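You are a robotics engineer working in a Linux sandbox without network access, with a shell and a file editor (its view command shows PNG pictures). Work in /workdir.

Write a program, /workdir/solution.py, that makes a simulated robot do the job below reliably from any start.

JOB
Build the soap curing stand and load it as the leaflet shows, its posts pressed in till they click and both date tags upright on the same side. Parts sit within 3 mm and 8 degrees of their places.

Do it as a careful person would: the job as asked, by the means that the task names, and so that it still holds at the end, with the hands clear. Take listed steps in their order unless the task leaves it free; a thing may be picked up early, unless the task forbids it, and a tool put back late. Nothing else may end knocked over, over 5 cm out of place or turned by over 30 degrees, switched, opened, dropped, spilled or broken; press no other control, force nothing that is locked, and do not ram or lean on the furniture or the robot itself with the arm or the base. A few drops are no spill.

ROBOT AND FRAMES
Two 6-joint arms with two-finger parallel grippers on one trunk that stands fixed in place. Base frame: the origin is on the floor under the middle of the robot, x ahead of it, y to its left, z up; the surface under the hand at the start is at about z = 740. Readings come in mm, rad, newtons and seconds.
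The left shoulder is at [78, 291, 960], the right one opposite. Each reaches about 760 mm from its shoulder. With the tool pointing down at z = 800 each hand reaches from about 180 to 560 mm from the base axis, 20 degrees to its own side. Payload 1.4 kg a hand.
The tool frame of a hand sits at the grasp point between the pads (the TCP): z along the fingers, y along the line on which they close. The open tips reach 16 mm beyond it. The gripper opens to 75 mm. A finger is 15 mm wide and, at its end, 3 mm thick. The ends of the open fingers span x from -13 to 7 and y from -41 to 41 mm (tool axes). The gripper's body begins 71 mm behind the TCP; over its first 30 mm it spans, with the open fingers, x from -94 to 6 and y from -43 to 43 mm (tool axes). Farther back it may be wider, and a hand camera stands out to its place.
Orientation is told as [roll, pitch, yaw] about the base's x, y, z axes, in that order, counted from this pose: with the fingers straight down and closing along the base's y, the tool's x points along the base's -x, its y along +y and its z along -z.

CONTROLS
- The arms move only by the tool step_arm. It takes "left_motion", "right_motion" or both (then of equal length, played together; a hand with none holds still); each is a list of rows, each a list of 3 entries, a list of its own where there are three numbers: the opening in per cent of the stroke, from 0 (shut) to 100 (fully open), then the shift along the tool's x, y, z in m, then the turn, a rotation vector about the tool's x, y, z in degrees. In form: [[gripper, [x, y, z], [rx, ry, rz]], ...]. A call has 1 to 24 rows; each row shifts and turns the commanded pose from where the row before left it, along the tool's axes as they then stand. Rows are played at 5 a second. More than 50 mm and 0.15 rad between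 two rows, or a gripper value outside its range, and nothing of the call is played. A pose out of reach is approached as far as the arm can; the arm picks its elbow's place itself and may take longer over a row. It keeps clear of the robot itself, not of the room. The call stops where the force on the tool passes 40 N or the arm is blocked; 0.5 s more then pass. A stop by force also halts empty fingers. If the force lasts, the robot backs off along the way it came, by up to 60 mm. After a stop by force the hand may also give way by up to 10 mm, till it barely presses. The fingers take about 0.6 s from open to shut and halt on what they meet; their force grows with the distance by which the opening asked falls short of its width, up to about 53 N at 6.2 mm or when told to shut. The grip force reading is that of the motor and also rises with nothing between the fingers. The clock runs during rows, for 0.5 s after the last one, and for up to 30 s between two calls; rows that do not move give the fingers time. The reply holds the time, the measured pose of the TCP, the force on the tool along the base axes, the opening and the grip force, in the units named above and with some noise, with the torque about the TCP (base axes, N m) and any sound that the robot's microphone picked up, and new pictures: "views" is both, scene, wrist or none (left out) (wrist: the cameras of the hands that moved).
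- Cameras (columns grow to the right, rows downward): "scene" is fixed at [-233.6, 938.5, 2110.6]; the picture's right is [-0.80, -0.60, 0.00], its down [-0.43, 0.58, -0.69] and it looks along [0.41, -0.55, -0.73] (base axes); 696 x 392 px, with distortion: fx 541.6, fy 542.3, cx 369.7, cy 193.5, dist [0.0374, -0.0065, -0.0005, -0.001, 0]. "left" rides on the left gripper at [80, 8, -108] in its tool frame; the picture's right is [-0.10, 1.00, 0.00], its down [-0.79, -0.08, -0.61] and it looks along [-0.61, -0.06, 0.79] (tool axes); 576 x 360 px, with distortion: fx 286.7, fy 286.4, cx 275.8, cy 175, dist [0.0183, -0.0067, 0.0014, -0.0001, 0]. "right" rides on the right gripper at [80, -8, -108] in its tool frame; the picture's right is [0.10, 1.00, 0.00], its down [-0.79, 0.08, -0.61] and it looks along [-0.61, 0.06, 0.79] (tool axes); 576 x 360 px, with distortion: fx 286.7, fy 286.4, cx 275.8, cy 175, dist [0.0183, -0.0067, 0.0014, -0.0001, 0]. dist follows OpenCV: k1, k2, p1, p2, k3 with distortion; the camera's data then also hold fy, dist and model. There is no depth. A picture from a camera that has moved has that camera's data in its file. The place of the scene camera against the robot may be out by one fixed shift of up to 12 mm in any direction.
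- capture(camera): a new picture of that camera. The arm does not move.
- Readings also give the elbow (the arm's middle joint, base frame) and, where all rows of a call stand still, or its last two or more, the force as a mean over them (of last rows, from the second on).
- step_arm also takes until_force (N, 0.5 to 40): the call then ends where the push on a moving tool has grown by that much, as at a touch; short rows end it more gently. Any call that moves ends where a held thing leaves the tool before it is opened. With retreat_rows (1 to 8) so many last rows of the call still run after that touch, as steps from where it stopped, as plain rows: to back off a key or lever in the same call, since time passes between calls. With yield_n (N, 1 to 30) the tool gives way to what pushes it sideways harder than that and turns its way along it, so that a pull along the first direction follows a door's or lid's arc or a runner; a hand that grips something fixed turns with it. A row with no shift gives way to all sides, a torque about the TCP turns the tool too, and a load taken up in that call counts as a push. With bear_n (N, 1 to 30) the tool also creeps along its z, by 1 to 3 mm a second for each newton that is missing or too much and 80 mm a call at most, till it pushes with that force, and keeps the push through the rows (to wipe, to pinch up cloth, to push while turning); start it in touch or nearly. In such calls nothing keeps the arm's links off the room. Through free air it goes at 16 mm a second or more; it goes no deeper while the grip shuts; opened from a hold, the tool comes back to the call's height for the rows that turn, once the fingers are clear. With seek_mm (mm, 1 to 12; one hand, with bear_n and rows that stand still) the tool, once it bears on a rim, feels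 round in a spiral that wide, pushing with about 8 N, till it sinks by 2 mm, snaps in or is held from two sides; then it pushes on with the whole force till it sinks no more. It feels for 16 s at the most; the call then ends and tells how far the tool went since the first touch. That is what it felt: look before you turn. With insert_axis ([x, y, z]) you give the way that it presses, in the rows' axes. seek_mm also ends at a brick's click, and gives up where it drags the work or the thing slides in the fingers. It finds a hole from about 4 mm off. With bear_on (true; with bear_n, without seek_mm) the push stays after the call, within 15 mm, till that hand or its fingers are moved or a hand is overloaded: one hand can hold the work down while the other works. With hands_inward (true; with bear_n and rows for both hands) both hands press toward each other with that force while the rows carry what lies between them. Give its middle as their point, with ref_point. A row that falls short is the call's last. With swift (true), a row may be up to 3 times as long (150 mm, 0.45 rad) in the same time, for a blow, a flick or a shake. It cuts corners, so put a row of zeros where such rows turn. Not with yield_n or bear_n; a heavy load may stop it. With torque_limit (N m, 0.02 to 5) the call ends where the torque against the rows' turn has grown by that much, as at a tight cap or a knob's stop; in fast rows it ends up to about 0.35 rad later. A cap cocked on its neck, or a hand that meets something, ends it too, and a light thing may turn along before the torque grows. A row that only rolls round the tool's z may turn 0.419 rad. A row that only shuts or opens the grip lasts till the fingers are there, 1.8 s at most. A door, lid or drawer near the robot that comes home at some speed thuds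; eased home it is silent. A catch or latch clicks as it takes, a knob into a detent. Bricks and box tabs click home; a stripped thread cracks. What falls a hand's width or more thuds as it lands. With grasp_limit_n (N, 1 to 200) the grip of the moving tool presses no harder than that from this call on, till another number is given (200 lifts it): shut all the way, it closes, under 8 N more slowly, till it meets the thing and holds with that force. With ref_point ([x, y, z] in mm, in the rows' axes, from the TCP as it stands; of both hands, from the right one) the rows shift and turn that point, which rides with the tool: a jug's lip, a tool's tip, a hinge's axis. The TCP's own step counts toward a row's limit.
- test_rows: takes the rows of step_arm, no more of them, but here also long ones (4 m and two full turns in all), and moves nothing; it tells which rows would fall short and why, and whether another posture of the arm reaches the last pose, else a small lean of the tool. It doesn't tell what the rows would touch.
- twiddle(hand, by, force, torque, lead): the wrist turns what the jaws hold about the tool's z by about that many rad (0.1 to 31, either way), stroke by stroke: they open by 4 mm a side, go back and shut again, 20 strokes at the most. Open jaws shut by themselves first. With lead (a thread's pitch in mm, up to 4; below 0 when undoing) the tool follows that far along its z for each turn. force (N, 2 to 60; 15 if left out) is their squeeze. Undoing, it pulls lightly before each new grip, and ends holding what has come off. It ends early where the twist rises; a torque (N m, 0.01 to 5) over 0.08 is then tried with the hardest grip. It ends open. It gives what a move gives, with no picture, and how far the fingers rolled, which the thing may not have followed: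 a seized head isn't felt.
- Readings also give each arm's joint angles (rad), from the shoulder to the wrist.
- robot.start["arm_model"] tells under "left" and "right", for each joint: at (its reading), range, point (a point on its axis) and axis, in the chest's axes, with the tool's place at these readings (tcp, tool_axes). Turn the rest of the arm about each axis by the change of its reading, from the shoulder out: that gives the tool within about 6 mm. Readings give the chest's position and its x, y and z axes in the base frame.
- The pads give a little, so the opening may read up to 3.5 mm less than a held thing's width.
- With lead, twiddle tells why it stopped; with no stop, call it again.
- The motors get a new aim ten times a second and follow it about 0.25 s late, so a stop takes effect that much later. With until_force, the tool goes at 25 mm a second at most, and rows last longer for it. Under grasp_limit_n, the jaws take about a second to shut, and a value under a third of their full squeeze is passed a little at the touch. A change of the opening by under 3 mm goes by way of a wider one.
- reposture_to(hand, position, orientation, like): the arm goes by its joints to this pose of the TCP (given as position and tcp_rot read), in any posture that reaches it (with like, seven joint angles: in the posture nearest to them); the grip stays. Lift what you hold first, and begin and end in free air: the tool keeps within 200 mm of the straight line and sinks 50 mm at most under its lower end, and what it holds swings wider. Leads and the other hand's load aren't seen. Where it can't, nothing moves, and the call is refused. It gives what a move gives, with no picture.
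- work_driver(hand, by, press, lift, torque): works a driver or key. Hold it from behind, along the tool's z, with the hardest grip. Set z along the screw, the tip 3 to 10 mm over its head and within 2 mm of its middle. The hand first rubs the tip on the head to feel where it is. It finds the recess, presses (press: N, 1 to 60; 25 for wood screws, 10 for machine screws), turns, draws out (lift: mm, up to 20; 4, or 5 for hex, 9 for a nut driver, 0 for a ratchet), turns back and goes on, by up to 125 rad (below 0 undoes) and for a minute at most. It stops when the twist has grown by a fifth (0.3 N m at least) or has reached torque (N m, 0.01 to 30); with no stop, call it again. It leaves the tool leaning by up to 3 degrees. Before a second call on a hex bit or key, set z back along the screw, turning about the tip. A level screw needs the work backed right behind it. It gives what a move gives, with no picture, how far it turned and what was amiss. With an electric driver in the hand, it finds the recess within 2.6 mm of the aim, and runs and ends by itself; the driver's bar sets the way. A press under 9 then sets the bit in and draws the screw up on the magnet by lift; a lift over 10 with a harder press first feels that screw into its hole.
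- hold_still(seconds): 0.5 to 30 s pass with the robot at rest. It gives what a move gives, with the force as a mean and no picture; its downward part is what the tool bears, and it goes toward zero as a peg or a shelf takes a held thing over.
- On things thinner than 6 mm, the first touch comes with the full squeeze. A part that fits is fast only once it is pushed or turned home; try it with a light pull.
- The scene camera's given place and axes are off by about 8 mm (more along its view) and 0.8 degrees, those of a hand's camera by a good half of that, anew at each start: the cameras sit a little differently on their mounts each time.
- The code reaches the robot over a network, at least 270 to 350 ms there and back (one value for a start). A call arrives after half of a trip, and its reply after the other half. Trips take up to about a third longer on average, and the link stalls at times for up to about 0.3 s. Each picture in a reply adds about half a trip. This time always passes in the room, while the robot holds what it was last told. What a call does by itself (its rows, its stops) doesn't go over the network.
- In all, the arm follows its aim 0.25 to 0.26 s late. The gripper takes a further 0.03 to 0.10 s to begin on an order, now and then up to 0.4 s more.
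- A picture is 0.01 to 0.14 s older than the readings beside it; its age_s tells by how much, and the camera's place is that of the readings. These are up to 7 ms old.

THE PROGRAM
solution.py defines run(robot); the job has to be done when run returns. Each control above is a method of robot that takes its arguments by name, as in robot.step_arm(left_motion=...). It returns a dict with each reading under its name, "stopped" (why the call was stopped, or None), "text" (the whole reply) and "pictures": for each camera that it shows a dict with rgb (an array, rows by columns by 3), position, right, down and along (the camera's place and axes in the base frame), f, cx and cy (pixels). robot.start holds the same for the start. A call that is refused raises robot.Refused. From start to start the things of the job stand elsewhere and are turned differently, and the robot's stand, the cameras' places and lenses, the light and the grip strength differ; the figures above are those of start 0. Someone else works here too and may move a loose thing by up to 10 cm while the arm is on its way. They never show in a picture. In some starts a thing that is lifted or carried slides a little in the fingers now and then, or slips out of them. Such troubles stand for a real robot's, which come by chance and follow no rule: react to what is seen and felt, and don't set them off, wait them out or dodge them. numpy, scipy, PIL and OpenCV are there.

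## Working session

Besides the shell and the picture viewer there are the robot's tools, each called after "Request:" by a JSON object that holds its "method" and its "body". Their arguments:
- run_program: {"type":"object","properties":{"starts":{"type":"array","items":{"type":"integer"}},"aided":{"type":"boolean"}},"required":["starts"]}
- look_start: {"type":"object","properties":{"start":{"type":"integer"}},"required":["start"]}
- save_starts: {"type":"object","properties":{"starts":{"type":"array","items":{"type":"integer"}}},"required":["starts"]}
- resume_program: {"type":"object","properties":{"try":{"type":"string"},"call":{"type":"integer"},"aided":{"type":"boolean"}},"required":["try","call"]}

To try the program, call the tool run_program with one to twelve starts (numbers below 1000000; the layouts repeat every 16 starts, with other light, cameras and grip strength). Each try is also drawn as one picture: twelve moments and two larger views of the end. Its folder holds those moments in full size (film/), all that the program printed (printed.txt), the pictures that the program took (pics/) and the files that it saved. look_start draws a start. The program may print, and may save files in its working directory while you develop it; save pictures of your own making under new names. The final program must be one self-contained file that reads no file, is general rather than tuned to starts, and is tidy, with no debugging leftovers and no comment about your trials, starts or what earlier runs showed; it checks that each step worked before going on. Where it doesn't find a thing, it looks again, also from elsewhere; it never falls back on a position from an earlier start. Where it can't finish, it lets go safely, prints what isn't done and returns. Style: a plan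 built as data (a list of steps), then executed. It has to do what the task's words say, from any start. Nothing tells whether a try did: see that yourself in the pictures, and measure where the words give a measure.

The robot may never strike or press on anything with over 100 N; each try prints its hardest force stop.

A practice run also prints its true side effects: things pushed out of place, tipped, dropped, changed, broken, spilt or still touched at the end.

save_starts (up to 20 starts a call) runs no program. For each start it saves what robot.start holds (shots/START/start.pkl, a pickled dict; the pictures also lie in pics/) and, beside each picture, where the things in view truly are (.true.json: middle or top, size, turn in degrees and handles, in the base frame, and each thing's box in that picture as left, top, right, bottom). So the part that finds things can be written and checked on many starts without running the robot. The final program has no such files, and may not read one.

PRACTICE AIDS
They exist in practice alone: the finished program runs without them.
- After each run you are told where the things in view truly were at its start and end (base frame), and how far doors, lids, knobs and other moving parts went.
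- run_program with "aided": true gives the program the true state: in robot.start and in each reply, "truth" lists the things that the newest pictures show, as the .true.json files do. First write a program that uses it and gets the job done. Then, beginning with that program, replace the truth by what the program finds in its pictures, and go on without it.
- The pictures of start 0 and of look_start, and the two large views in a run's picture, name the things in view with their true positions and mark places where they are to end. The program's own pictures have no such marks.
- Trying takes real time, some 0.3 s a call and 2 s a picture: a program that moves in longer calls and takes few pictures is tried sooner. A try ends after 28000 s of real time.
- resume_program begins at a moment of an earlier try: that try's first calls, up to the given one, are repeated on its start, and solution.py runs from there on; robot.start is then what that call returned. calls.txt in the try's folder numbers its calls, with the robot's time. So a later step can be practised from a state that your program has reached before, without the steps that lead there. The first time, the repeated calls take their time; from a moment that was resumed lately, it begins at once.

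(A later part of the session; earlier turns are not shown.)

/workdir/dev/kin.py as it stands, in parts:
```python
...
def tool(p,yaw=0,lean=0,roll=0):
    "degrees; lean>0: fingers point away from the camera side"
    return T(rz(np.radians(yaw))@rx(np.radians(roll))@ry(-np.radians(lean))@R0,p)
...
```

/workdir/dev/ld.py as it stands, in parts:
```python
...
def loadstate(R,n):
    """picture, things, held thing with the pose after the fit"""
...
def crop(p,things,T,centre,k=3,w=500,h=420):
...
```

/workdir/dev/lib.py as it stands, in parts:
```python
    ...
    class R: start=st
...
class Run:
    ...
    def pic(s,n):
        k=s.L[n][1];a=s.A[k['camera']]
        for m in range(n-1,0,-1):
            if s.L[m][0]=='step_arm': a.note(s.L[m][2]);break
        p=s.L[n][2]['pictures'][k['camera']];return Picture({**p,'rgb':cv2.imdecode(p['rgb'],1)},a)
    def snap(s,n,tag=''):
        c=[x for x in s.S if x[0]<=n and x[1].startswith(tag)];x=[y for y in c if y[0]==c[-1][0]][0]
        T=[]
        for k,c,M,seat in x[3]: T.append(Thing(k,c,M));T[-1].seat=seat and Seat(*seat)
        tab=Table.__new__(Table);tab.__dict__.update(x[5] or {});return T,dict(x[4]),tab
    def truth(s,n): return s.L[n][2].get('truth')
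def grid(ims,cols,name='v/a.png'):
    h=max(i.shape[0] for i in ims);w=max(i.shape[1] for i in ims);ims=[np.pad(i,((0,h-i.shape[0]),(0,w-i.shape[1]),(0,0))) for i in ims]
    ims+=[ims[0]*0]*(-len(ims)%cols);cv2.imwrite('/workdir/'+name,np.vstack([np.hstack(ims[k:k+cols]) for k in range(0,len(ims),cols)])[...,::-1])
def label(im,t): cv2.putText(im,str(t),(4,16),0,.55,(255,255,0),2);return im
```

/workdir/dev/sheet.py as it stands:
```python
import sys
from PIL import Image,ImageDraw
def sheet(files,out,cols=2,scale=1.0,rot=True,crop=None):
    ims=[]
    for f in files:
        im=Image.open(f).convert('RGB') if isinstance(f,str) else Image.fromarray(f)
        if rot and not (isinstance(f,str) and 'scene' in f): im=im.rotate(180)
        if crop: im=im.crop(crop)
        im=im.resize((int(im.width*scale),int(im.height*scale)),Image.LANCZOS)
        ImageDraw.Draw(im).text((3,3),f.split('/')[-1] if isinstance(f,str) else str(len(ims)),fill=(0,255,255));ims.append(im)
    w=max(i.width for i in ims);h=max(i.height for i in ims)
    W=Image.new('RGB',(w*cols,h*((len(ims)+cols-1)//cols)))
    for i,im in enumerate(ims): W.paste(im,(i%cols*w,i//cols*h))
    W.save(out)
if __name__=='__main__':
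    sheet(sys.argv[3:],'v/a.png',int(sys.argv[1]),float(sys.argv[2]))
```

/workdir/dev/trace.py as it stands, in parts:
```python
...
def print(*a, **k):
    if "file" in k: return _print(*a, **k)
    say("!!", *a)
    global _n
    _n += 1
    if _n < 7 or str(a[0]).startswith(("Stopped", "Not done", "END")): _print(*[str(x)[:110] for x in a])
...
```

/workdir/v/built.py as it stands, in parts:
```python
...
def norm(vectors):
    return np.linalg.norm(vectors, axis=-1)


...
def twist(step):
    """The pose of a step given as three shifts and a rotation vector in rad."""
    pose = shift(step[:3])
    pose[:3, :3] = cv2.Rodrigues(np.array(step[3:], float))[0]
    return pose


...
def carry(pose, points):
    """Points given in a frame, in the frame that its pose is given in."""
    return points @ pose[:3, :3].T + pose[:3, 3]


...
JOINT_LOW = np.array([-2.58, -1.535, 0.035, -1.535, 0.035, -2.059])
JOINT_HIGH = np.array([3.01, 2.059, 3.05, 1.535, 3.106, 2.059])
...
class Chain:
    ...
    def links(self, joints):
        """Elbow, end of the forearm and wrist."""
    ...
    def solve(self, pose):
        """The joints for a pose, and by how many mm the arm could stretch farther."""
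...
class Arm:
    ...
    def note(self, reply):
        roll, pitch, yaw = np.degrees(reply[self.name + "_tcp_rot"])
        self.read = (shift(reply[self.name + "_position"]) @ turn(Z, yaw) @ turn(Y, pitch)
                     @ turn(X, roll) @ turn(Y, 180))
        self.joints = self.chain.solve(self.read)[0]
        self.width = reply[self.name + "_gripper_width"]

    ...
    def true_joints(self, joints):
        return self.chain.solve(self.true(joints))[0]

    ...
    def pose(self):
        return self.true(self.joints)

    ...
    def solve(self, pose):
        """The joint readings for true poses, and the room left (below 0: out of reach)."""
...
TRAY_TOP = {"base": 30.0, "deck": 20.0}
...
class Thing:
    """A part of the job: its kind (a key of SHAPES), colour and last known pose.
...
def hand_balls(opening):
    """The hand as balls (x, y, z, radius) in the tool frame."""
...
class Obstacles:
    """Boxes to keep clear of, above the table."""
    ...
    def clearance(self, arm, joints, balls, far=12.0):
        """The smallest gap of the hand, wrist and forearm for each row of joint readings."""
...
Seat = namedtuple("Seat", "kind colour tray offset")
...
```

View /workdir/v/a.png

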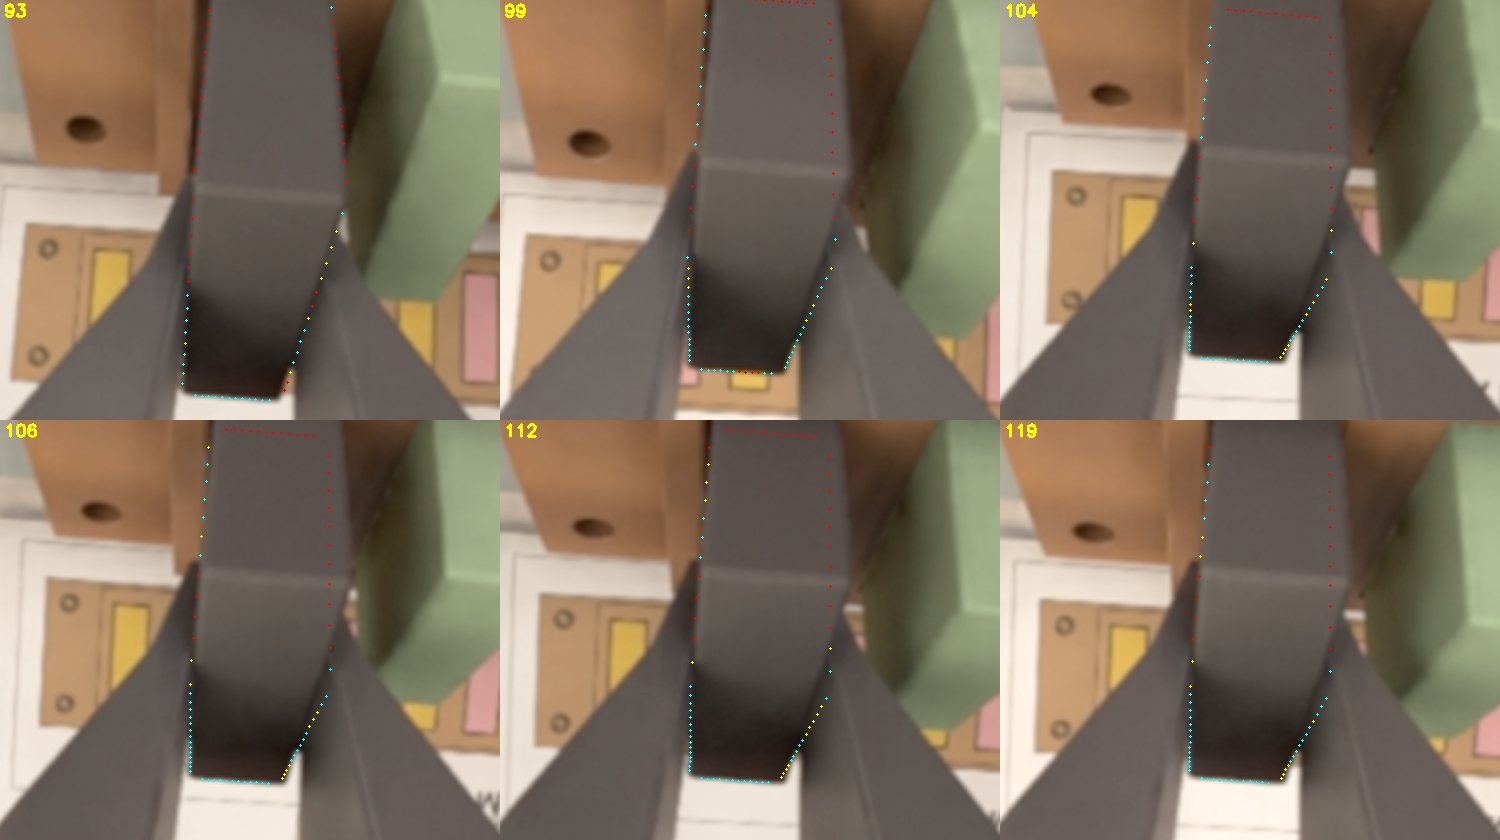

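```bash
cd /workdir; sed -n 192,250p runs/017_start4/log.txt | grep -v "n[0-9]*  \[" | cut -c1-130 | head -32; sed -n 629,682p runs/017_start4/log.txt | grep -v "n[0-9]*  \[" | cut -c1-130; sed -n 859,931p runs/017_start3/log.txt | grep -v "n[0-9]*  \[" | cut -c1-130
```

```text
MOVE charcoal soap [716.3 162.8 762.8] left w22 lean 51>52 askew 40 cost 6.3 SEAT [583.6  -0.8 789. ]
   #133 picture left
  confirm charcoal soap [-6.   2.  -1.6  0.   0.6  2.1] share 0.45 n60
   #134 t267/242/23 l n13 until=18 [706.2 168.3 769.4] F [-7.1  1.1  1.8] w 74.7 0.1  
   #135 t271/244/23 l n1 grasp=25 [706.2 168.4 768.3] F [0.2 0.1 0.5] w 21.9 21.0  
   #138 picture left
  load [ 1.  -0.5 -0.7  0.1 -4.4  0. ] share 0.60 n78 rel [-2.4  1.2 27.3  0.5 -4.3 -0.3]
  tray [-0.3  0.4 -3.7  0.1  0.4  0.3]
   #140 picture left
  load [ 0.1  0.1 -0.  -0.3 -0.1  0.1] share 0.62 n78 rel [ 4.3  1.3 23.5 -0.5 -0.8  0.3]
  tray [ 0.3  1.7 -3.5  0.1  0.5  0.5]
  sunk to 7 [ 3.  -0.8 14.2 -0.  -1.   0. ]
   #146 picture left
  load [-0.  -0.1 -0.   0.2  0.  -0.3] share 0.73 n66 rel [ 3.1 -0.6 14.2  0.1 -0.9 -0.2]
  tray [-1.4  0.2 -4.9  0.2  0.7  0.3]
  PECK charcoal soap 15.4 
  sunk to 16 [ 3.5  0.9 17.1  0.  -0.9 -0.1]
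  sunk to 7 [ 2.5 -0.5 14.5 -0.  -1.   0.3]
   #151 picture left
  load [ 0.   0.  -0.   0.   0.   0.2] share 0.72 n66 rel [ 2.7 -0.3 14.8  0.  -1.   0.6]
  tray [-2.9 -1.2 -5.2  0.2  0.8  0.1]
  PECK charcoal soap 14.8 
  sunk to 16 [ 3.1  0.4 17.1  0.1 -1.   0.7]
  sunk to 7 [ 3.3 -2.9 13.8 -0.8 -1.1  0.1]
   #157 picture left
  load [-0.   0.  -0.1  0.1 -0.1 -0. ] share 0.74 n66 rel [ 3.2 -2.8 14.  -0.7 -1.2  0.1]
  tray [-4.1 -2.  -5.5  0.1  0.9 -0.1]
  PECK charcoal soap 14.1 
  sunk to 16 [ 3.1 -2.1 16.2 -0.6 -1.1  0.2]
  sunk to 7 [ 1.8 -0.2 13.8 -0.4 -0.3  0.1]
   #162 picture left
  load [ 0.1  0.  -0.1 -0.  -0.   0. ] share 0.74 n66 rel [ 2.1  0.2 13.9 -0.4 -0.3  0.2]
MOVE blue tag [ 396.2 -473.6  767.1] right w3 lean 25>25 askew 0 cost 1.0 SEAT [ 547.6 -121.9  784. ]
   #359 picture right
  confirm blue tag [ 2.1 -1.6  0.5 -0.  -0.1  0.2] share 0.83 n66
   #360 t550/591/32 r n12 until=18 [ 399.4 -469.   786.2] F [-1.6  0.8  1.6] w 24.7 0.0  
   #361 t552/593/32 r n1 grasp=25 [ 398.5 -469.   784.9] F [ 1.9 -0.3 -0.5] w 2.2 54.7  
   #365 picture right
  load [-0.4 -0.6  0.4 -0.2 -0.  -0.5] share 0.61 n26 rel [-0.4 -2.  29.  -0.7  0.3 -0.6]
  tray [ 0.2 -1.4 -0.2  0.1 -0.   0.1]
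  sunk to 7 [ 0.2 -0.2 12.4  0.2 -0.4  0. ]
   #371 picture right
  load [ 0.2 -3.2 -0.5 -8.7 -0.3  0.2] share 0.89 n11 rel [-0.4 -3.7 11.8 -8.5 -0.7  0.2]
  tray None
  PECK blue tag 11.8 
  sunk to 16 [ 1.1 -4.1 15.5 -8.5 -0.7  0.1]
   #373 picture right
  load [ 0.   0.  -0.   0.1 -0.1  0. ] share 0.89 n13 rel [-0.  -4.1 15.6 -8.4 -0.7  0.2]
  tray None
  sunk to 26 [ 1.  -3.3 26.  -8.4 -1.   0.2]
   #376 picture right
  load [-0.  -0.1 -0.1  0.   0.  -0. ] share 0.71 n19 rel [-0.7 -0.6 24.5 -0.3  0.4  0.1]
  tray None
  sunk to 7 [ 1.7  0.3  9.1 -0.  -0.6  0.1]
  sunk to 2 [ 0.5  2.5  7.4  0.9 -0.3  0.2]
   #380 picture right
  load [  0.2 -12.5  -5.2 -36.5  -0.2   0.1] share 0.48 n14 rel [ -0.1  -9.7   2.5 -35.5  -0.5   0.3]
  tray None
  sunk to -3 [  0.8  -9.7   2.2 -35.5  -0.6   0.3]
   #382 picture right
  load [ 0.   0.   0.1 -0.   0.   0. ] share 0.57 n11 rel [  0.   -9.4   2.6 -35.5  -0.5   0.3]
  tray None
  PECK blue tag 2.3 
  sunk to 16 [  0.  -10.7  12.9 -35.8  -0.2   0.5]
   #384 picture right
  load [-0.1 12.4  2.9 12.2 -0.2  0.1] share 0.44 n16 rel [ -1.1   1.8  16.2 -23.6  -0.3   0.6]
  tray None
!! Trying again: the blue tag has moved too far in the fingers
MOVE blue tag [ 547.7 -121.7  799.6] right w2 lean 34>57 askew 0 cost 5.0 SEAT [ 544.2 -122.   790.1]
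MOVE post [347.2 209.5 802.7] right w18 lean 29>29 askew 0 cost 1.3 SEAT [ 555.  -242.7  805. ]
   #492 picture right
  confirm post [ 1.6  2.9  1.3  0.2  0.8 -0.2] share 0.50 n80
   #493 t849/928/92 r n13 until=18 [351.  206.4 817.3] F [-2.9 -4.3 -0.4] w 39.8 0.0  
   #494 t851/929/92 r n1 grasp=50 [350.7 207.3 817.4] F [2.5 2.8 4.1] w 16.8 53.2  
   #498 picture right
  load [-0.3  1.  -0.1 -0.9  0.8 -0. ] share 0.55 n90 rel [-1.6  0.7 31.5 -0.8  0.9 -0. ]
  tray None
  sunk to 7 [-1.9 -0.3 10.1  0.1 -0.   0.3]
   #504 picture right
  load [ 0.1 -0.3 -0.1  0.   0.1 -0. ] share 0.52 n66 rel [-2.1 -1.1 10.2  0.2  0.   0.4]
  tray None
  PECK post 10.0 
  sunk to 16 [-0.3 -0.5 15.2  0.2 -0.1  0.3]
  sunk to 7 [ 0.5  0.2 11.1 -0.  -0.2  0.1]
   #511 picture right
  load [  0.8  -1.6 -11.3  -7.7  -3.8  -0.2] share 0.60 n60 rel [ 1.2 -2.1 -0.2 -7.7 -4.  -0. ]
  tray None
  sunk to 2 [ 2.2 -1.8  2.6 -7.7 -4.  -0.1]
  sunk to -3 [ 1.3 -1.7 -0.2 -7.7 -4.  -0.1]
  sunk to -9 [ 1.1 -3.7 -5.1 -8.2 -3.9 -0.2]
  sunk to -15 [  2.4  -3.8 -10.8  -8.4  -4.   -0.2]
  PECK post -10.8 
  sunk to 16 [ 2.1 -4.1 14.7 -8.2 -3.8 -0.2]
   #517 picture right
  load [-1.7  3.4 -1.1  8.   4.   0.1] share 0.67 n70 rel [ 0.2 -1.5 13.8 -0.3  0.1 -0.1]
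  tray None
  sunk to 7 [-0.3 -0.4 11.2 -0.2  0.1 -0. ]
   #520 picture right
  load [ 0.   0.   0.   0.1 -0.   0. ] share 0.60 n69 rel [-0.6 -0.8 11.6 -0.1  0.  -0. ]
  tray None
  PECK post 11.2 
  sunk to 16 [ 0.   0.1 16.5  0.1  0.1 -0. ]
  sunk to 7 [ 0.1  0.8  7.2  0.  -0.1  0. ]
  sunk to 2 [ 0.1  0.9  2.3  0.1  0.  -0. ]
  sunk to -3 [ 0.2  0.8 -1.8  0.  -0.1  0. ]
  sunk to -9 [-0.2  0.2 -7.6 -0.1 -0.2  0. ]
  sunk to -15 [  0.2   0.4 -14.   -0.2  -0.2   0. ]
  HOME post -14.0 snap
```

```bash
cd /workdir/dev; cat > ld2.py <<'E'
from ld import *
ims=[];runs={}
for a in sys.argv[1:]:
    d,ns=a.split(':');R=runs.get(d) or Run(d);runs[d]=R
    for n in map(int,ns.split(',')):
        p,T,t=loadstate(R,n)
        im=crop(p,([t] if t else [])+[u for u in T if u.kind in TRAY_TOP],T,carry(p.tool,np.array([22,0,20.])),float(os.environ.get('K',1.3)),500,420)
        ims.append(label(im,a[:3]+a.split(':')[0][9:]+':%d'%n))
        if t:
            u=min([u for u in R.truth(n) if t.kind in u['name']],key=lambda u:norm(np.array(u['centre'])-t.position),default=None)
            b=[v for v in R.truth(n) if 'base' in v['name']]
            print(n,t.position,'tilt %.0f'%np.degrees(np.arccos(abs(t.pose[2,2]))),'true',u and (u['centre'],u['tilt'],u['yaw']),'base',b and (b[0]['centre'],b[0]['yaw']))
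grid(ims,int(os.environ.get('C',3)))
E
timeout 200 python ld2.py 017_start4:138,146,162,365,371,380 017_start3:498,511,517
```

```text
138 [581.22   0.36 816.28] tilt 4 true ([606.0, -1.0, 819.0], 0, 88.0) base ([586.0, -122.0, 761.0], -90.0)
146 [586.44   0.2  799.92] tilt 0 true ([612.0, 0.0, 802.0], 3, 89.0) base ([586.0, -122.0, 761.0], -90.0)
162 [582.44  -2.63 797.65] tilt 1 true ([609.0, -3.0, 802.0], 2, 90.0) base ([586.0, -122.0, 761.0], -90.0)
365 [ 547.29 -123.99  813.02] tilt 1 true ([549.0, -127.0, 813.0], 1, 89.0) base ([586.0, -122.0, 761.0], -90.0)
371 [ 547.4  -127.11  795.66] tilt 8 true ([548.0, -124.0, 796.0], 0, 90.0) base ([586.0, -122.0, 761.0], -90.0)
380 [ 547.7  -133.16  786.33] tilt 35 true ([550.0, -121.0, 793.0], 9, 90.0) base ([586.0, -122.0, 761.0], -90.0)
498 [ 553.44 -241.99  836.55] tilt 1 true ([348.0, 313.0, 802.0], 0, -90.0) base ([538.0, -78.0, 761.0], 85.0)
511 [ 556.21 -244.71  804.8 ] tilt 9 true ([348.0, 313.0, 802.0], 0, -90.0) base ([538.0, -78.0, 761.0], 85.0)
517 [ 555.25 -244.14  818.85] tilt 0 true ([348.0, 313.0, 802.0], 0, -90.0) base ([538.0, -78.0, 761.0], 85.0)
```

View /workdir/v/a.png

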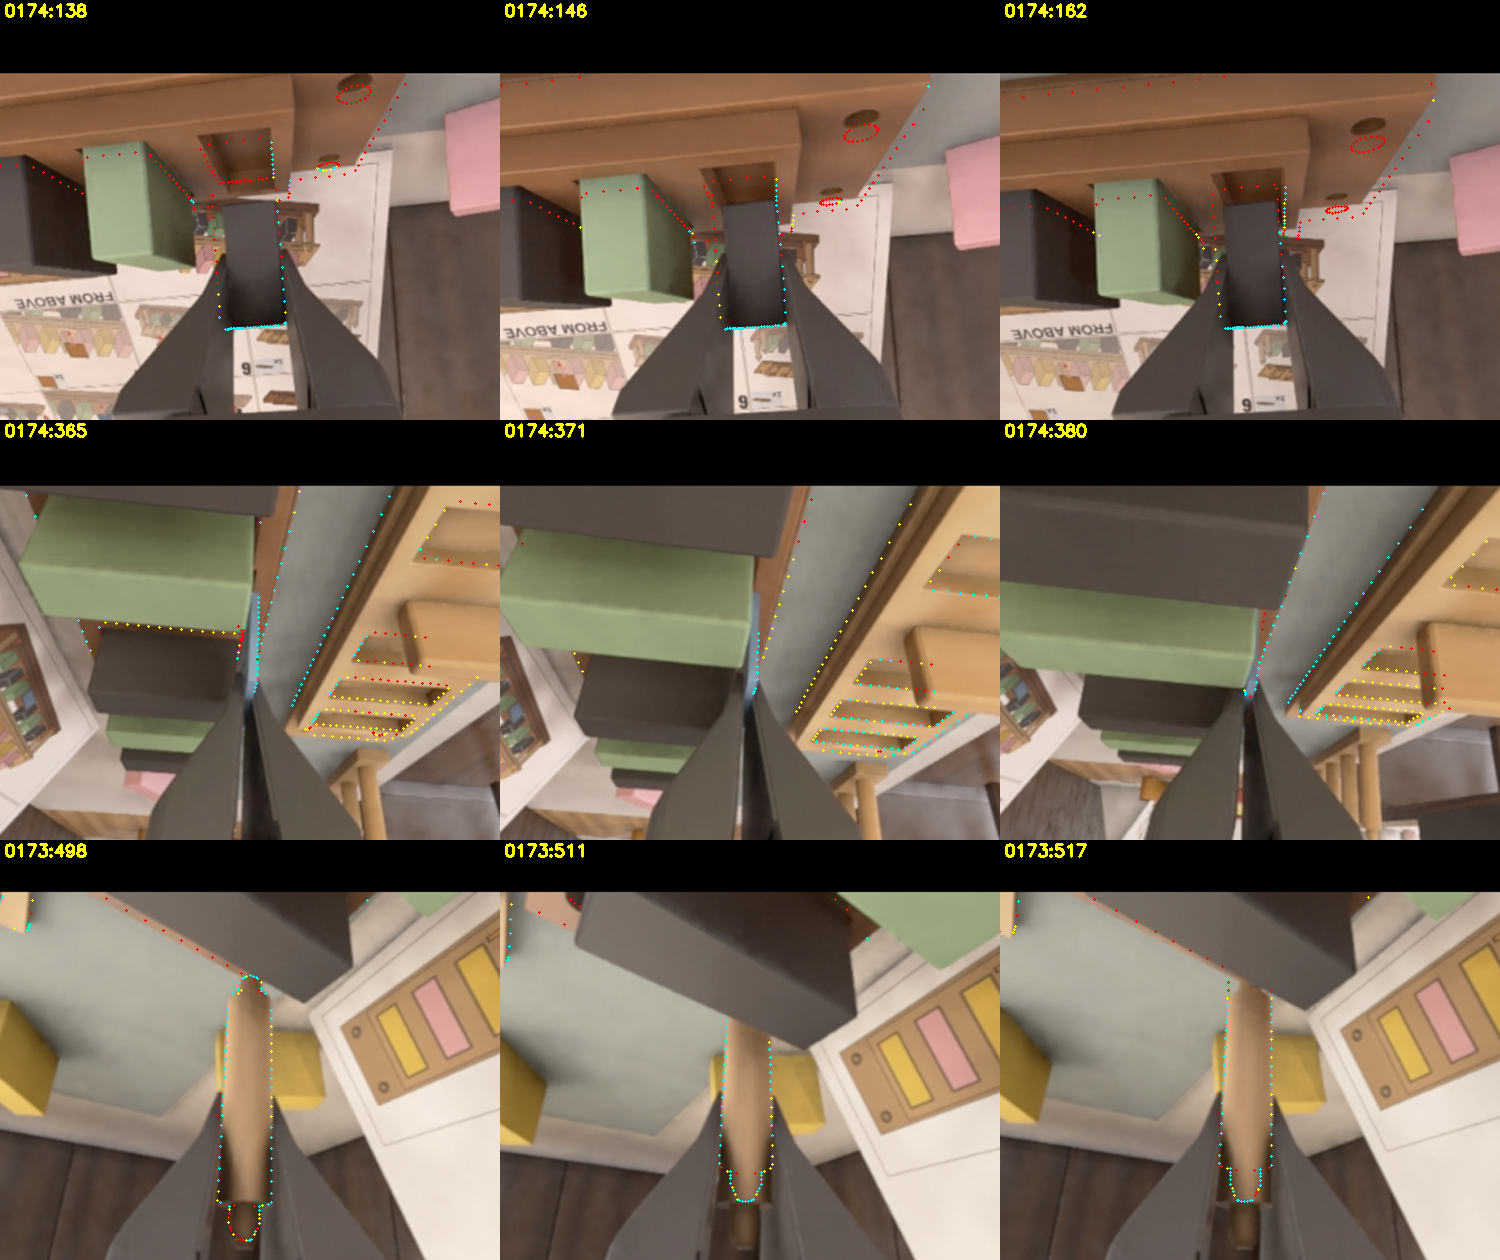

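```bash
cd /workdir; sed -n 994,1046p runs/017_start3/log.txt | grep -v "n[0-9]*  \[" | cut -c1-130 | head -28; sed -n 1100,1119p runs/017_start3/log.txt | grep "sunk\|load"| cut -c1-130; sed -n 1338,1428p runs/017_start3/log.txt | grep -v "n[0-9]*  \[" | cut -c1-130; sed -n '1517,$p' runs/017_start3/log.txt | grep "Trying\|MOVE\|Stopped" | cut -c1-140 | uniq -c
```

```text
MOVE deck [ 417.7 -119.6  746.9] right w50 lean -14>-14 askew 0 cost 1.9 SEAT [536.5 -78.1 846. ]
   #574 picture right
  tray [ 1.5 -1.4  0.7 -0.   0.  -0.2]
   #577 picture right
  confirm deck [-0.1  2.3  1.   0.4 -0.1  0.1] share 0.85 n279
   #578 t1006/1093/103 r n12 until=18 [ 416.4 -120.2  795.8] F [-0.1  0.2  1.4] w 72.2 0.0  
   #579 t1007/1094/103 r n1 grasp=50 [ 417.9 -120.9  794.9] F [4.3 2.5 1.5] w 49.9 52.4  
   #583 picture right
  load [ 0.1  0.6  1.5  0.2 -0.5 -0.6] share 0.46 n166 rel [-2.2 -7.4 28.6 -1.5 -0.4 -0.4]
   #585 picture right
  load [-0. -0.  0. -0.  0. -0.] share 0.47 n166 rel [ 1.9 -0.5 22.6 -0.5 -0.1 -0.2]
  sunk to 7 [-1.5  3.  13.6  0.8  0.2 -0.1]
   #589 picture right
  load [-0.  -0.5 -0.1 -0.7  0.1  0.1] share 0.45 n166 rel [-1.4  2.5 13.6  0.   0.3  0.1]
  PECK deck 13.5 
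  sunk to 16 [-2.1  1.6 17.2 -0.3  0.6  0.1]
  sunk to 7 [-1.3  2.9 13.1  0.9  0.2  0.1]
   #593 picture right
  load [-0.1 -0.7  0.2 -0.8  0.1  0.2] share 0.50 n162 rel [-1.2  1.9 13.3  0.1  0.2  0.3]
  PECK deck 13.3 
  sunk to 16 [-0.4  3.  16.4 -0.2 -0.   0.3]
  sunk to 7 [-0.2 -0.4 13.5  0.7 -0.  -0.2]
   #598 picture right
  load [-0.1 -0.6 -0.1 -0.7  0.1  0.1] share 0.52 n154 rel [-0.4 -1.5 13.4  0.   0.  -0.1]
  PECK deck 13.5 
  sunk to 16 [ 0.3 -3.  16.2 -0.6  0.3  0. ]
  sunk to 7 [ 1.6  1.9 13.2  0.1 -0.2  0.2]
   #604 picture right
  sunk to 7 [ 3.3  2.7 13.1  1.1 -0.4 -0. ]
  load [ 0.1 -0.7  0.4 -0.6  0.2 -0.1] share 0.40 n153 rel [ 3.2  1.9 13.5  0.5 -0.2 -0.1]
  sunk to 16 [ 4.6  1.7 16.5  0.1  0.  -0.1]
  sunk to 7 [-3.6  1.4  7.2 -0.3  0.1  0.1]
  sunk to 2 [-3.8  1.9  3.1 -0.   0.   0. ]
  sunk to -3 [-3.9  3.4  1.1  0.3  0.1  0.1]
  load [-0.   0.2 -0.1  0.3 -0.   0.1] share 0.42 n152 rel [-4.   3.3  1.   0.5 -0.1  0.2]
MOVE orange tag [ 345.3 -332.5  767.3] right w3 lean 40>40 askew 0 cost 2.9 SEAT [571.6 -81.4 874. ]
   #785 picture right
  confirm orange tag [ 1.6 -0.   0.2 -0.  -0.2 -0.2] share 0.58 n66
   #786 t1375/1531/138 r n12 until=18 [ 345.7 -333.4  781.9] F [0.9 0.  1.1] w 24.7 0.1  
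   #787 t1378/1534/138 r n1 grasp=25 [ 344.7 -335.1  781.6] F [-2.4 -0.1  2.5] w 2.2 27.9  
   #791 picture right
  load [ -0.8 -13.8  -2.9 -24.1   2.1  -1.2] share 0.34 n38 rel [-7.  12.4 41.3  3.7  0.6  1.1]
  MISLAY deck [536.5 -78.1 846. ]
!! Trying again: the deck is not seen in its place
   #793 picture right
   #795 picture right
   #797 picture right
  STOCK [('base', 0), ('deck', 'S'), ('honey ', 'S'), ('honey ', 'S'), ('honey ', 'S'), ('rose s', 'S'), ('rose s', 'S'), ('rose s
  FOUND [] lost []
MOVE orange tag [ 490.8 -203.5  991. ] right w2 lean 34>39 askew 0 cost 2.2 SEAT [571.6 -81.4 874. ]
   #799 picture right
  load [-0.5 -2.8 -0.2 -8.4  0.6 -1. ] share 0.69 n43 rel [ 9.3  6.1 40.7 -5.9 -2.7  0.8]
  tray None
!! Trying again: the orange tag has moved too far in the fingers
MOVE orange tag [581.1 -75.3 914.7] right w2 lean 42>48 askew 0 cost 0.9 STAGE [ 412.6 -101.1  766. ]
   #801 picture right
  load [-0.1 -0.2 -0.4  0.3 -0.   0. ] share 0.88 n43 rel [-18.4 -10.   25.9  -2.2   3.1  -0.9]
   #803 picture right
  load [-0.  -0.1  0.   0.  -0.   0. ] share 0.89 n43 rel [-0.1 -0.9 20.7 -0.4  0.2 -0.3]
  sunk to 3 [ 0.7 -1.4  1.9 -0.3  0.1 -0.4]
  sunk to -3 [ 0.4  1.9 -1.   0.5  0.3 -0.2]
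  sunk to -7 [ 0.5  3.5 -1.7  1.2  0.2 -0.3]
  sunk to -4 [ 0.8  3.7 -1.   1.4  0.1 -0.3]
   #810 picture right
  confirm orange tag [-0.4 11.9  0.2  0.  -0.2 -0.8] share 0.80 n66
MOVE orange tag [412.9 -85.5 765.2] right w3 lean 41>40 askew 0 cost 2.5 SEAT [571.6 -81.4 874. ]
   #812 picture right
  confirm orange tag [-1.5 -5.6 -0.8 -0.   0.3  0.6] share 0.78 n66
   #813 t1433/1608/141 r n12 until=18 [410.5 -93.6 786. ] F [-2.3 -1.3  1.6] w 25.4 0.0  
   #814 t1436/1611/141 r n1 grasp=25 [410.9 -93.7 786. ] F [1.2 0.9 2.5] w 2.3 27.8  
   #817 picture right
  load [ -1.8 -21.4   1.6 -47.8   3.9  -2.5] share 0.32 n47 rel [-6.8  7.  38.4  2.2  1.2  0.6]
  tray [-9.8 10.   0.   0.   0.  -0.8]
  sunk to 7 [ 4.1 -0.6 12.7  0.2 -1.4  0. ]
   #823 picture right
  load [ -3.  -22.1   2.4 -47.4   4.6  -5.1] share 0.33 n22 rel [ 3.8 -0.8 12.7  0.1 -1.4  0.1]
  tray None
  PECK orange tag 12.7 
  sunk to 16 [ 2.  -2.7 14.1 -0.4 -0.4 -0.1]
  sunk to 7 [ 0.   2.8 10.7  0.5 -0.8  0.1]
   #829 picture right
  load [ -1.3 -14.9  -3.5 -23.7   2.4  -2.2] share 0.22 n14 rel [ 0.1  2.7 10.7  0.4 -0.8  0.2]
  tray None
  PECK orange tag 10.7 
  sunk to 16 [-1.4  0.  13.5 -0.2  0.1 -0.2]
  sunk to 7 [-0.7  3.  11.6  1.  -0.1  0.2]
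   #836 picture right
  load [ -1.3 -14.8  -3.4 -23.8   2.5  -1.9] share 0.29 n14 rel [-0.7  3.1 11.5  1.  -0.1  0.3]
  tray None
  PECK orange tag 11.6 
      1 !! Trying again: the orange tag has moved too far in the fingers
     13 !! Trying again: there is no place for the orange tag
      1 !! Stopped: too many tries have failed
      4 !! Trying again: there is no place for the orange tag
```

```bash
cd /workdir/dev; timeout 200 python ld2.py 017_start3:583,589,604,791,799,801,817,823,829; sed -n 1343,1349p ../runs/017_start3/log.txt | cut -c1-150;  sed -n 1389,1403p ../runs/017_start3/log.txt | cut -c1-150
```

```text
791 [564.66 -68.96 915.26] tilt 5 true ([563.0, -67.0, 918.0], 3, 86.0) base ([538.0, -77.0, 761.0], 85.0)
799 [580.98 -75.35 914.72] tilt 10 true ([581.0, -72.0, 918.0], 8, 86.0) base ([538.0, -78.0, 761.0], 85.0)
817 [564.84 -74.4  912.35] tilt 4 true ([562.0, -82.0, 920.0], 11, 84.0) base ([539.0, -78.0, 761.0], 85.0)
823 [565.6  -72.69 886.62] tilt 6 true ([563.0, -83.0, 908.0], 43, 78.0) base ([539.0, -78.0, 761.0], 85.0)
829 [561.85 -69.23 884.72] tilt 5 true ([560.0, -83.0, 906.0], 46, 78.0) base ([538.0, -78.0, 761.0], 85.0)
   #787 t1378/1534/138 r n1 grasp=25 [ 344.7 -335.1  781.6] F [-2.4 -0.1  2.5] w 2.2 27.9  
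   #788 t1379/1536/138 r n4  [ 346.  -333.7  806.3] F [-1.   0.3 -1.7] w 2.2 27.3  
   #789 t1385/1544/138 r n24  [ 439.3 -205.5  998.1] F [-4.2 -1.5 -2.2] w 2.2 28.2  
   #790 t1390/1550/138 r n19  [564.7 -72.4 937.4] F [-6.3  2.2  7. ] w 2.2 27.8  
   #791 picture right
  load [ -0.8 -13.8  -2.9 -24.1   2.1  -1.2] share 0.34 n38 rel [-7.  12.4 41.3  3.7  0.6  1.1]
  MISLAY deck [536.5 -78.1 846. ]
   #814 t1436/1611/141 r n1 grasp=25 [410.9 -93.7 786. ] F [1.2 0.9 2.5] w 2.3 27.8  
   #815 t1437/1613/141 r n4  [411.4 -93.6 808.7] F [ 0.3  0.1 -2.7] w 2.3 27.5  
   #816 t1442/1619/141 r n17  [564.8 -76.8 935. ] F [-2.5  0.8  7.3] w 2.6 24.9  
   #817 picture right
  load [ -1.8 -21.4   1.6 -47.8   3.9  -2.5] share 0.32 n47 rel [-6.8  7.  38.4  2.2  1.2  0.6]
  tray [-9.8 10.   0.   0.   0.  -0.8]
   #818 t1446/1628/142 r n6  [567.3 -72.1 912.3] F [ 1.4  0.9 10.1] w 2.6 24.7  
   #819 t1447/1631/142 r n2  [566.6 -72.2 911.8] F [2.8 0.5 7.7] w 2.6 24.9  
   #820 t1448/1633/142 r n2  [565.9 -72.9 911.4] F [-5.6 -0.6  2.4] w 2.6 24.7  
   #821 t1449/1635/142 r n2  [564.8 -73.9 911.3] F [5.6 3.8 6.3] w 3.0 24.9  
   #822 t1451/1637/142 r n3  [564.9 -74.  909. ] F [ 3.3  1.2 10.7] w 2.3 24.9  
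  sunk to 7 [ 4.1 -0.6 12.7  0.2 -1.4  0. ]
   #823 picture right
  load [ -3.  -22.1   2.4 -47.4   4.6  -5.1] share 0.33 n22 rel [ 3.8 -0.8 12.7  0.1 -1.4  0.1]
  tray None
```

View /workdir/v/a.png

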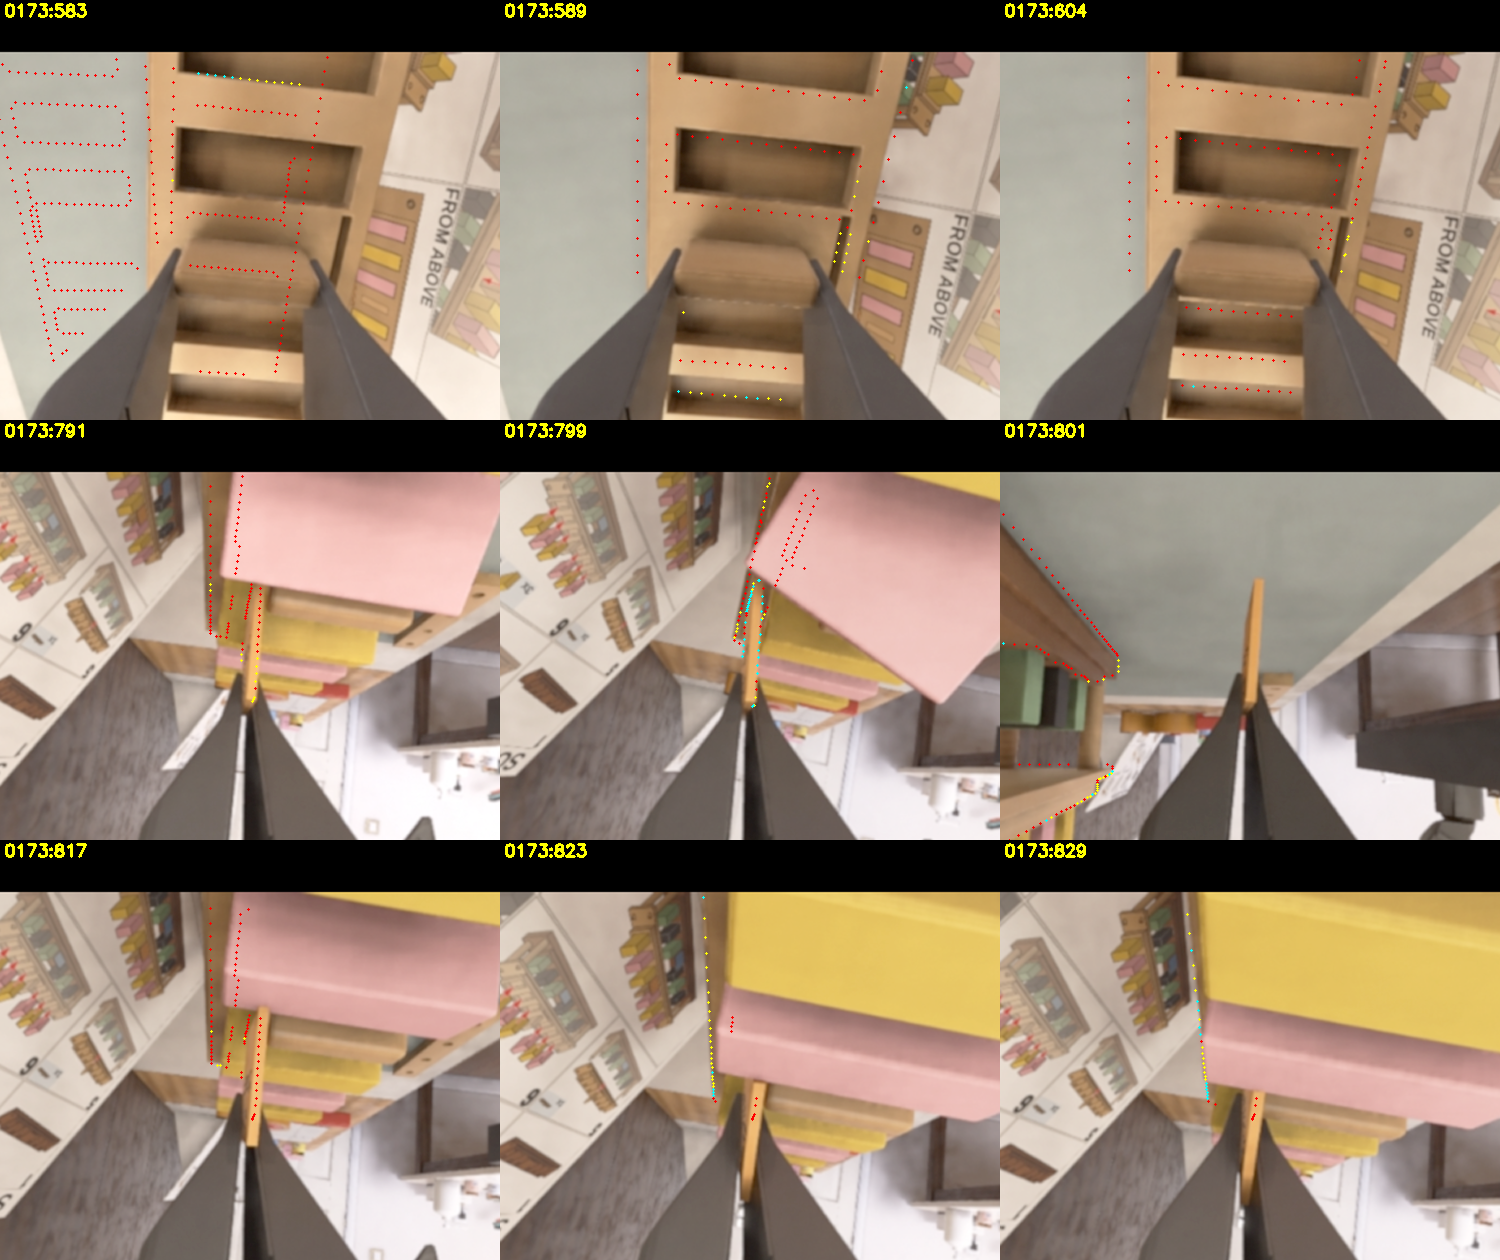

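```bash
cd /workdir/dev; cat > q4.py <<'E'
from lib import *
R=Run(sys.argv[1])
for n in map(int,sys.argv[2:]):
    name,k,r=R.L[n];h='left' if 'left_motion' in k else 'right';a=R.A[h]
    m=max(i for i in range(1,n) if R.L[i][0]=='step_arm' and h+'_motion' in R.L[i][1]);a.note(R.L[m][2]);M=a.read
    for g,s,w in k[h+'_motion']: M=M@twist(np.r_[np.array(s)*1000,np.radians(w)])
    a.note(r);J,st=a.chain.solve(M)
    print(n,'cmd',M[:3,3],'got',a.read[:3,3],'\n  Jcmd',J,'stretch %.0f'%st,'\n  Jgot',a.joints,np.array(r[h+'_joint angles']),'\n  links',a.chain.links(a.true_joints(a.joints)).round(),r['text'][:0],r['stopped'])
    T,_,tab=R.snap(n);ob=Obstacles([t for t in T if t.kind!='tag'],tab.fixtures)
    for JJ in (J,a.joints): print('  gaps',[(i,round(float(Obstacles([],[f]).clearance(a,JJ[None],hand_balls(3),60.)[0]))) for i,f in enumerate(tab.fixtures)],round(float(Obstacles([t for t in T if t.kind!='tag']).clearance(a,JJ[None],hand_balls(3),60.)[0])))
print(JOINT_LOW,JOINT_HIGH);print(R.L[n][2]['text'][:900])
E
timeout 100 python q4.py 017_start3 790 816 818; timeout 100 python q4.py 014_start15 81 | head -9
```

```text
790 cmd [572.04 -86.89 922.11] got [564.7 -72.4 937.4] 
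  Jcmd [ 0.27  1.01  0.62  1.17  0.92 -1.11] stretch 9 
  Jgot [ 0.28  1.    0.61  1.18  0.84 -1.1 ] [ 0.28  0.99  0.    0.61  1.18  0.84 -1.1 ] 
  links [[ 283. -232. 1116.]
 [ 521. -159. 1155.]
 [ 548. -151. 1087.]]  None
  gaps [(0, 60), (1, 60), (2, 60), (3, 60), (4, 60), (5, 60), (6, 60), (7, 60)] 12
  gaps [(0, 60), (1, 60), (2, 60), (3, 60), (4, 60), (5, 60), (6, 60), (7, 60)] 17
816 cmd [571.09 -82.81 922.55] got [564.8 -76.8 935. ] 
  Jcmd [ 0.27  1.02  0.61  1.17  0.91 -1.11] stretch 9 
  Jgot [ 0.27  1.01  0.58  1.21  0.86 -1.1 ] [ 0.27  1.01  0.    0.58  1.21  0.86 -1.1 ] 
  links [[ 285. -232. 1113.]
 [ 523. -159. 1155.]
 [ 549. -152. 1086.]]  None
  gaps [(0, 60), (1, 60), (2, 60), (3, 60), (4, 60), (5, 60), (6, 60), (7, 60)] 11
  gaps [(0, 60), (1, 60), (2, 60), (3, 60), (4, 60), (5, 60), (6, 60), (7, 60)] 14
818 cmd [561.25 -73.39 911.95] got [567.3 -72.1 912.3] 
  Jcmd [ 0.3   0.93  0.82  1.03  0.92 -1.07] stretch 22 
  Jgot [ 0.29  0.94  0.81  1.01  0.91 -1.08] [ 0.29  0.93  0.    0.82  1.    0.91 -1.08] 
  links [[ 275. -230. 1125.]
 [ 515. -152. 1133.]
 [ 543. -143. 1065.]]  None
  gaps [(0, 60), (1, 60), (2, 60), (3, 60), (4, 60), (5, 60), (6, 60), (7, 60)] 0
  gaps [(0, 60), (1, 60), (2, 60), (3, 60), (4, 60), (5, 60), (6, 60), (7, 60)] -1
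[-2.58 -1.53  0.04 -1.53  0.04 -2.06] [3.01 2.06 3.05 1.53 3.11 2.06]
time_s: 1445.7
left_position: [249.7, 440.0, 1019.1]
left_tcp_rot: [0.002, -0.211, 0.438]
left_contact_force: [-0.4, 0.2, 0.7]
left_ft_torque: [-0.03, -0.01, 0.04]
left_gripper_width: 29.9
left_finger_force: 0.0
left_joint angles: [-0.628, -0.152, 0.0, 1.794, 1.293, 1.532, -0.187]
left_elbow: [46.3, 288.9, 1221.2]
right_position: [567.3, -72.1, 912.3]
right_tcp_rot: [-0.089, -0.747, 1.543]
right_contact_force: [1.4, 0.9, 10.1]
right_ft_torque: [-0.16, 0.01, -0.02]
right_gripper_width: 2.6
right_finger_force: 24.7
right_joint angles: [0.293, 0.934, 0.0, 0.817, 1.002, 0.911, -1.079]
right_elbow: [282.8, -232.2, 1114.5]
right joints allow a turn about the tool's z of: [0.524, -0.873]
chest position: [-0.3, 0.1, 960.0]
chest axes: [[1.0, 0.0, 0.0003], [0.0, 1.0, 0.0], [-0.0003, 0.0, 1.0]]
81 cmd [ 324.35 -686.52  838.68] got [ 322.7 -685.8  854.8] 
  Jcmd [-0.94  0.82  1.21  0.97  1.45 -0.96] stretch 59 
  Jgot [-0.94  0.8   1.2   1.01  1.46 -0.95] [-0.94  0.79  0.    1.2   1.    1.46 -0.95] 
  links [[ 192. -469. 1138.]
 [ 345. -666. 1097.]
 [ 349. -671. 1023.]]  stopped in row 19 (right hand): the arm was blocked; the commanded pose is now the measured one
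  gaps [(0, 60), (1, 60), (2, 60), (3, 60), (4, 60), (5, 7), (6, 60), (7, 60)] 29
  gaps [(0, 60), (1, 60), (2, 60), (3, 60), (4, 60), (5, 11), (6, 60), (7, 60)] 45
[-2.58 -1.53  0.04 -1.53  0.04 -2.06] [3.01 2.06 3.05 1.53 3.11 2.06]
```

```bash
cd /workdir/runs; grep -c "left the tool" */log.txt */printed.txt 2>/dev/null | grep -v ":0"; grep -h -B3 "slipped out" */log.txt | grep "slipped\|left the tool\|grasp=" | cut -c1-140; for d in 014* 016* 017* 009*; do echo -n "$d: "; grep -h "^MOVE" $d/log.txt 2>/dev/null | awk '{print ($3=="soap"||$3=="tag")?$3:$2}' | sort | uniq -c | tr '\n' ' '; echo; done
```

```text
009_start11/log.txt:1
009_start3/log.txt:1
014_start15/log.txt:2
014_start2/log.txt:1
017_start3/log.txt:1
017_start4/log.txt:2
   #548 t1121/2204/103 r n18  [ 492.6 -426.2  943.8] F [ 1.5 -1.1  0.3] w 11.5 0.1 stopped in row 8 (right hand): the held thing left the to
!! Trying again: the orange tag slipped out of the fingers
!! Trying again: the orange tag slipped out of the fingers
!! Trying again: the orange tag slipped out of the fingers
!! Trying again: the orange tag slipped out of the fingers
!! Trying again: the orange tag slipped out of the fingers
!! Trying again: the orange tag slipped out of the fingers
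!! Trying again: the orange tag slipped out of the fingers
!! Trying again: the orange tag slipped out of the fingers
!! Trying again: the orange tag slipped out of the fingers
!! Trying again: the orange tag slipped out of the fingers
!! Trying again: the orange tag slipped out of the fingers
!! Trying again: the orange tag slipped out of the fingers
!! Trying again: the orange tag slipped out of the fingers
   #131 t257/429/23 l n20  [553.1  29.6 881.5] F [ 2.5 -1.3  0.2] w 2.5 0.1 stopped in row 18 (left hand): the held thing left the tool; the
!! Trying again: the charcoal soap slipped out of the fingers
   #86 t193/297/26 r n1 grasp=25 [ 327.8 -685.9  782.8] F [ 0.2 -0.4  2.4] w 21.5 23.6  
   #88 t197/306/26 r n23  [ 301.3 -622.5  958.1] F [ 1.  -0.2  1.3] w 0.0 44.2 stopped in row 9 (right hand): the held thing left the tool; 
!! Trying again: the clay soap slipped out of the fingers
   #186 t416/692/36 r n24  [ 439.3 -487.1  918.4] F [ 3.4 -1.1 -0.4] w 45.8 0.1 stopped in row 8 (right hand): the held thing left the tool;
!! Trying again: the clay soap slipped out of the fingers
   #140 t274/451/26 r n24  [ 584.7 -616.9  864.1] F [ 0.2 -0.4 -1.6] w 39.1 0.2 stopped in row 10 (right hand): the held thing left the tool
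!! Trying again: the clay soap slipped out of the fingers
   #715 t1238/1384/132 l n1 grasp=25 [417.5 186.5 792.3] F [-0.6  0.8  3.4] w 21.4 26.0  
   #716 t1241/1388/132 l n4  [418.  187.2 818.2] F [-0.3  0.  -0.4] w 0.0 0.0 stopped in row 4 (left hand): the held thing left the tool; th
!! Trying again: the rose soap slipped out of the fingers
   #564 t946/1005/87 l n1 grasp=25 [612.9 142.5 778.4] F [3.1 0.1 0.5] w 21.8 21.7  
   #566 t950/1009/87 l n19  [604.  135.6 959.9] F [ 1.9 -0.2  0.2] w 0.1 42.1 stopped in row 9 (left hand): the held thing left the tool; th
!! Trying again: the rose soap slipped out of the fingers
   #662 t1129/1197/96 r n1 grasp=25 [449.8 -16.3 785.3] F [1.5 2.5 2.4] w 21.7 22.4  
   #664 t1133/1202/97 r n21  [468.7  -7.7 981.5] F [-3.9 -3.2 -0.8] w 0.0 42.0 stopped in row 9 (right hand): the held thing left the tool; 
!! Trying again: the rose soap slipped out of the fingers
014_start1:       6 soap       1 tag 
014_start12:       9 soap       1 tag 
014_start15:      27 soap 
014_start2:       4 post      24 soap       1 tag 
014_start5:      20 soap       1 tag 
014_start9:       8 post      16 soap       1 tag 
016_start0:       2 soap 
016_start11:       2 soap 
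016_start6:       2 soap 
016_start7:       2 soap 
017_start3:       1 deck       4 post      19 soap       5 tag 
017_start4:       1 deck       8 post      19 soap       3 tag 
017_start9:       2 deck       4 post      14 soap       2 tag 
009_start0:       1 deck       4 post      13 soap       2 tag 
009_start1:      13 soap 
009_start11:       1 deck       4 post      31 soap       3 tag 
009_start3:       8 soap 
009_start5:      14 deck       4 post       7 soap       1 tag 
009_start7:       1 deck       4 post      13 soap       2 tag 
```

```bash
cd /workdir/dev; cat > ih.py <<'E'
"""Replays the in-hand fits of logged runs against the truth."""
from lib import *
cv2.setNumThreads(1)
def episodes(d):
    R=Run(d);out=[];cur=None;prev=None
    for i,x in enumerate(R.S):
        if x[1].startswith('confirm'): cur=None;name=x[1][8:]
        if x[1]=='load' and x[4]:
            n=x[0];p=R.pic(n);hold=dict(x[4])[p.arm.name]
            T=[]
            for k,c,M,seat in x[3]: T.append(Thing(k,c,M));T[-1].seat=seat and Seat(*seat)
            if cur is None:
                cs=[y for y in R.S[:i] if y[1].startswith('confirm')][-1];q=R.pic(cs[0])
                j=min([j for j,t in enumerate(cs[3]) if Thing(*t[:3]).name==name],key=lambda j:norm(cs[3][j][2][:3,3]-carry(q.tool,60*Z)))
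                cur=dict(run=d,kind=cs[3][j][0],colour=cs[3][j][1],hold=hold,steps=[],error=p.arm.error);out.append(cur)
            M=p.tool@hold
            tr=[u for u in R.truth(n) or [] if (cur['colour'] in u['name'] or cur['kind'] in('post','deck')) and cur['kind'] in u['name'] and norm(np.array(u['centre'])-M[:3,3])<45]
            u=min(tr,key=lambda u:norm(np.array(u['centre'])-M[:3,3]),default=None)
            near=[(t.kind,t.colour,t.pose) for t in T if (t.kind in TRAY_TOP or t.seat) and not(t.kind=='deck'==cur['kind'])]
            nxt=[y for y in R.S[i+1:] if y[4]][:1]
            cur['steps'].append(dict(n=n,shot=R.L[n][2]['pictures'][p.arm.name],width=p.width,truth=u,near=near,after=dict(nxt[0][4]).get(p.arm.name) if nxt else None))
            cur['arm']=p.arm.name;cur['start']={k:v for k,v in R.st.items() if k!='pictures'}|{'pictures':{h:{**q,'rgb':None} for h,q in R.st['pictures'].items()}}
    return out
if __name__=='__main__':
    for d in sys.argv[1:]:
        E=episodes(d)
        for e in E: e['steps']=e['steps'][:7]
        pickle.dump(E,open('/workdir/v/ih_%s.pkl'%d,'wb'));print(d,len(E),sum(len(e['steps']) for e in E))
E
timeout 500 python ih.py 017_start3 017_start4 017_start9 014_start1 014_start5 014_start12 014_start15 016_start0 016_start6 016_start7 016_start11; ls -la ../v/ih_* | awk '{print $5}' | tr '\n' ' '
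```

```text
017_start3 23 90
017_start4 22 57
017_start9 21 47
014_start1 7 17
014_start5 12 34
014_start12 8 22
014_start15 8 18
016_start0 3 7
016_start6 3 6
016_start7 3 8
016_start11 3 6
4640580 5718099 4768909 8721755 1980850 1598893 1652572 2106646 24443087 15326453 13018222 
```

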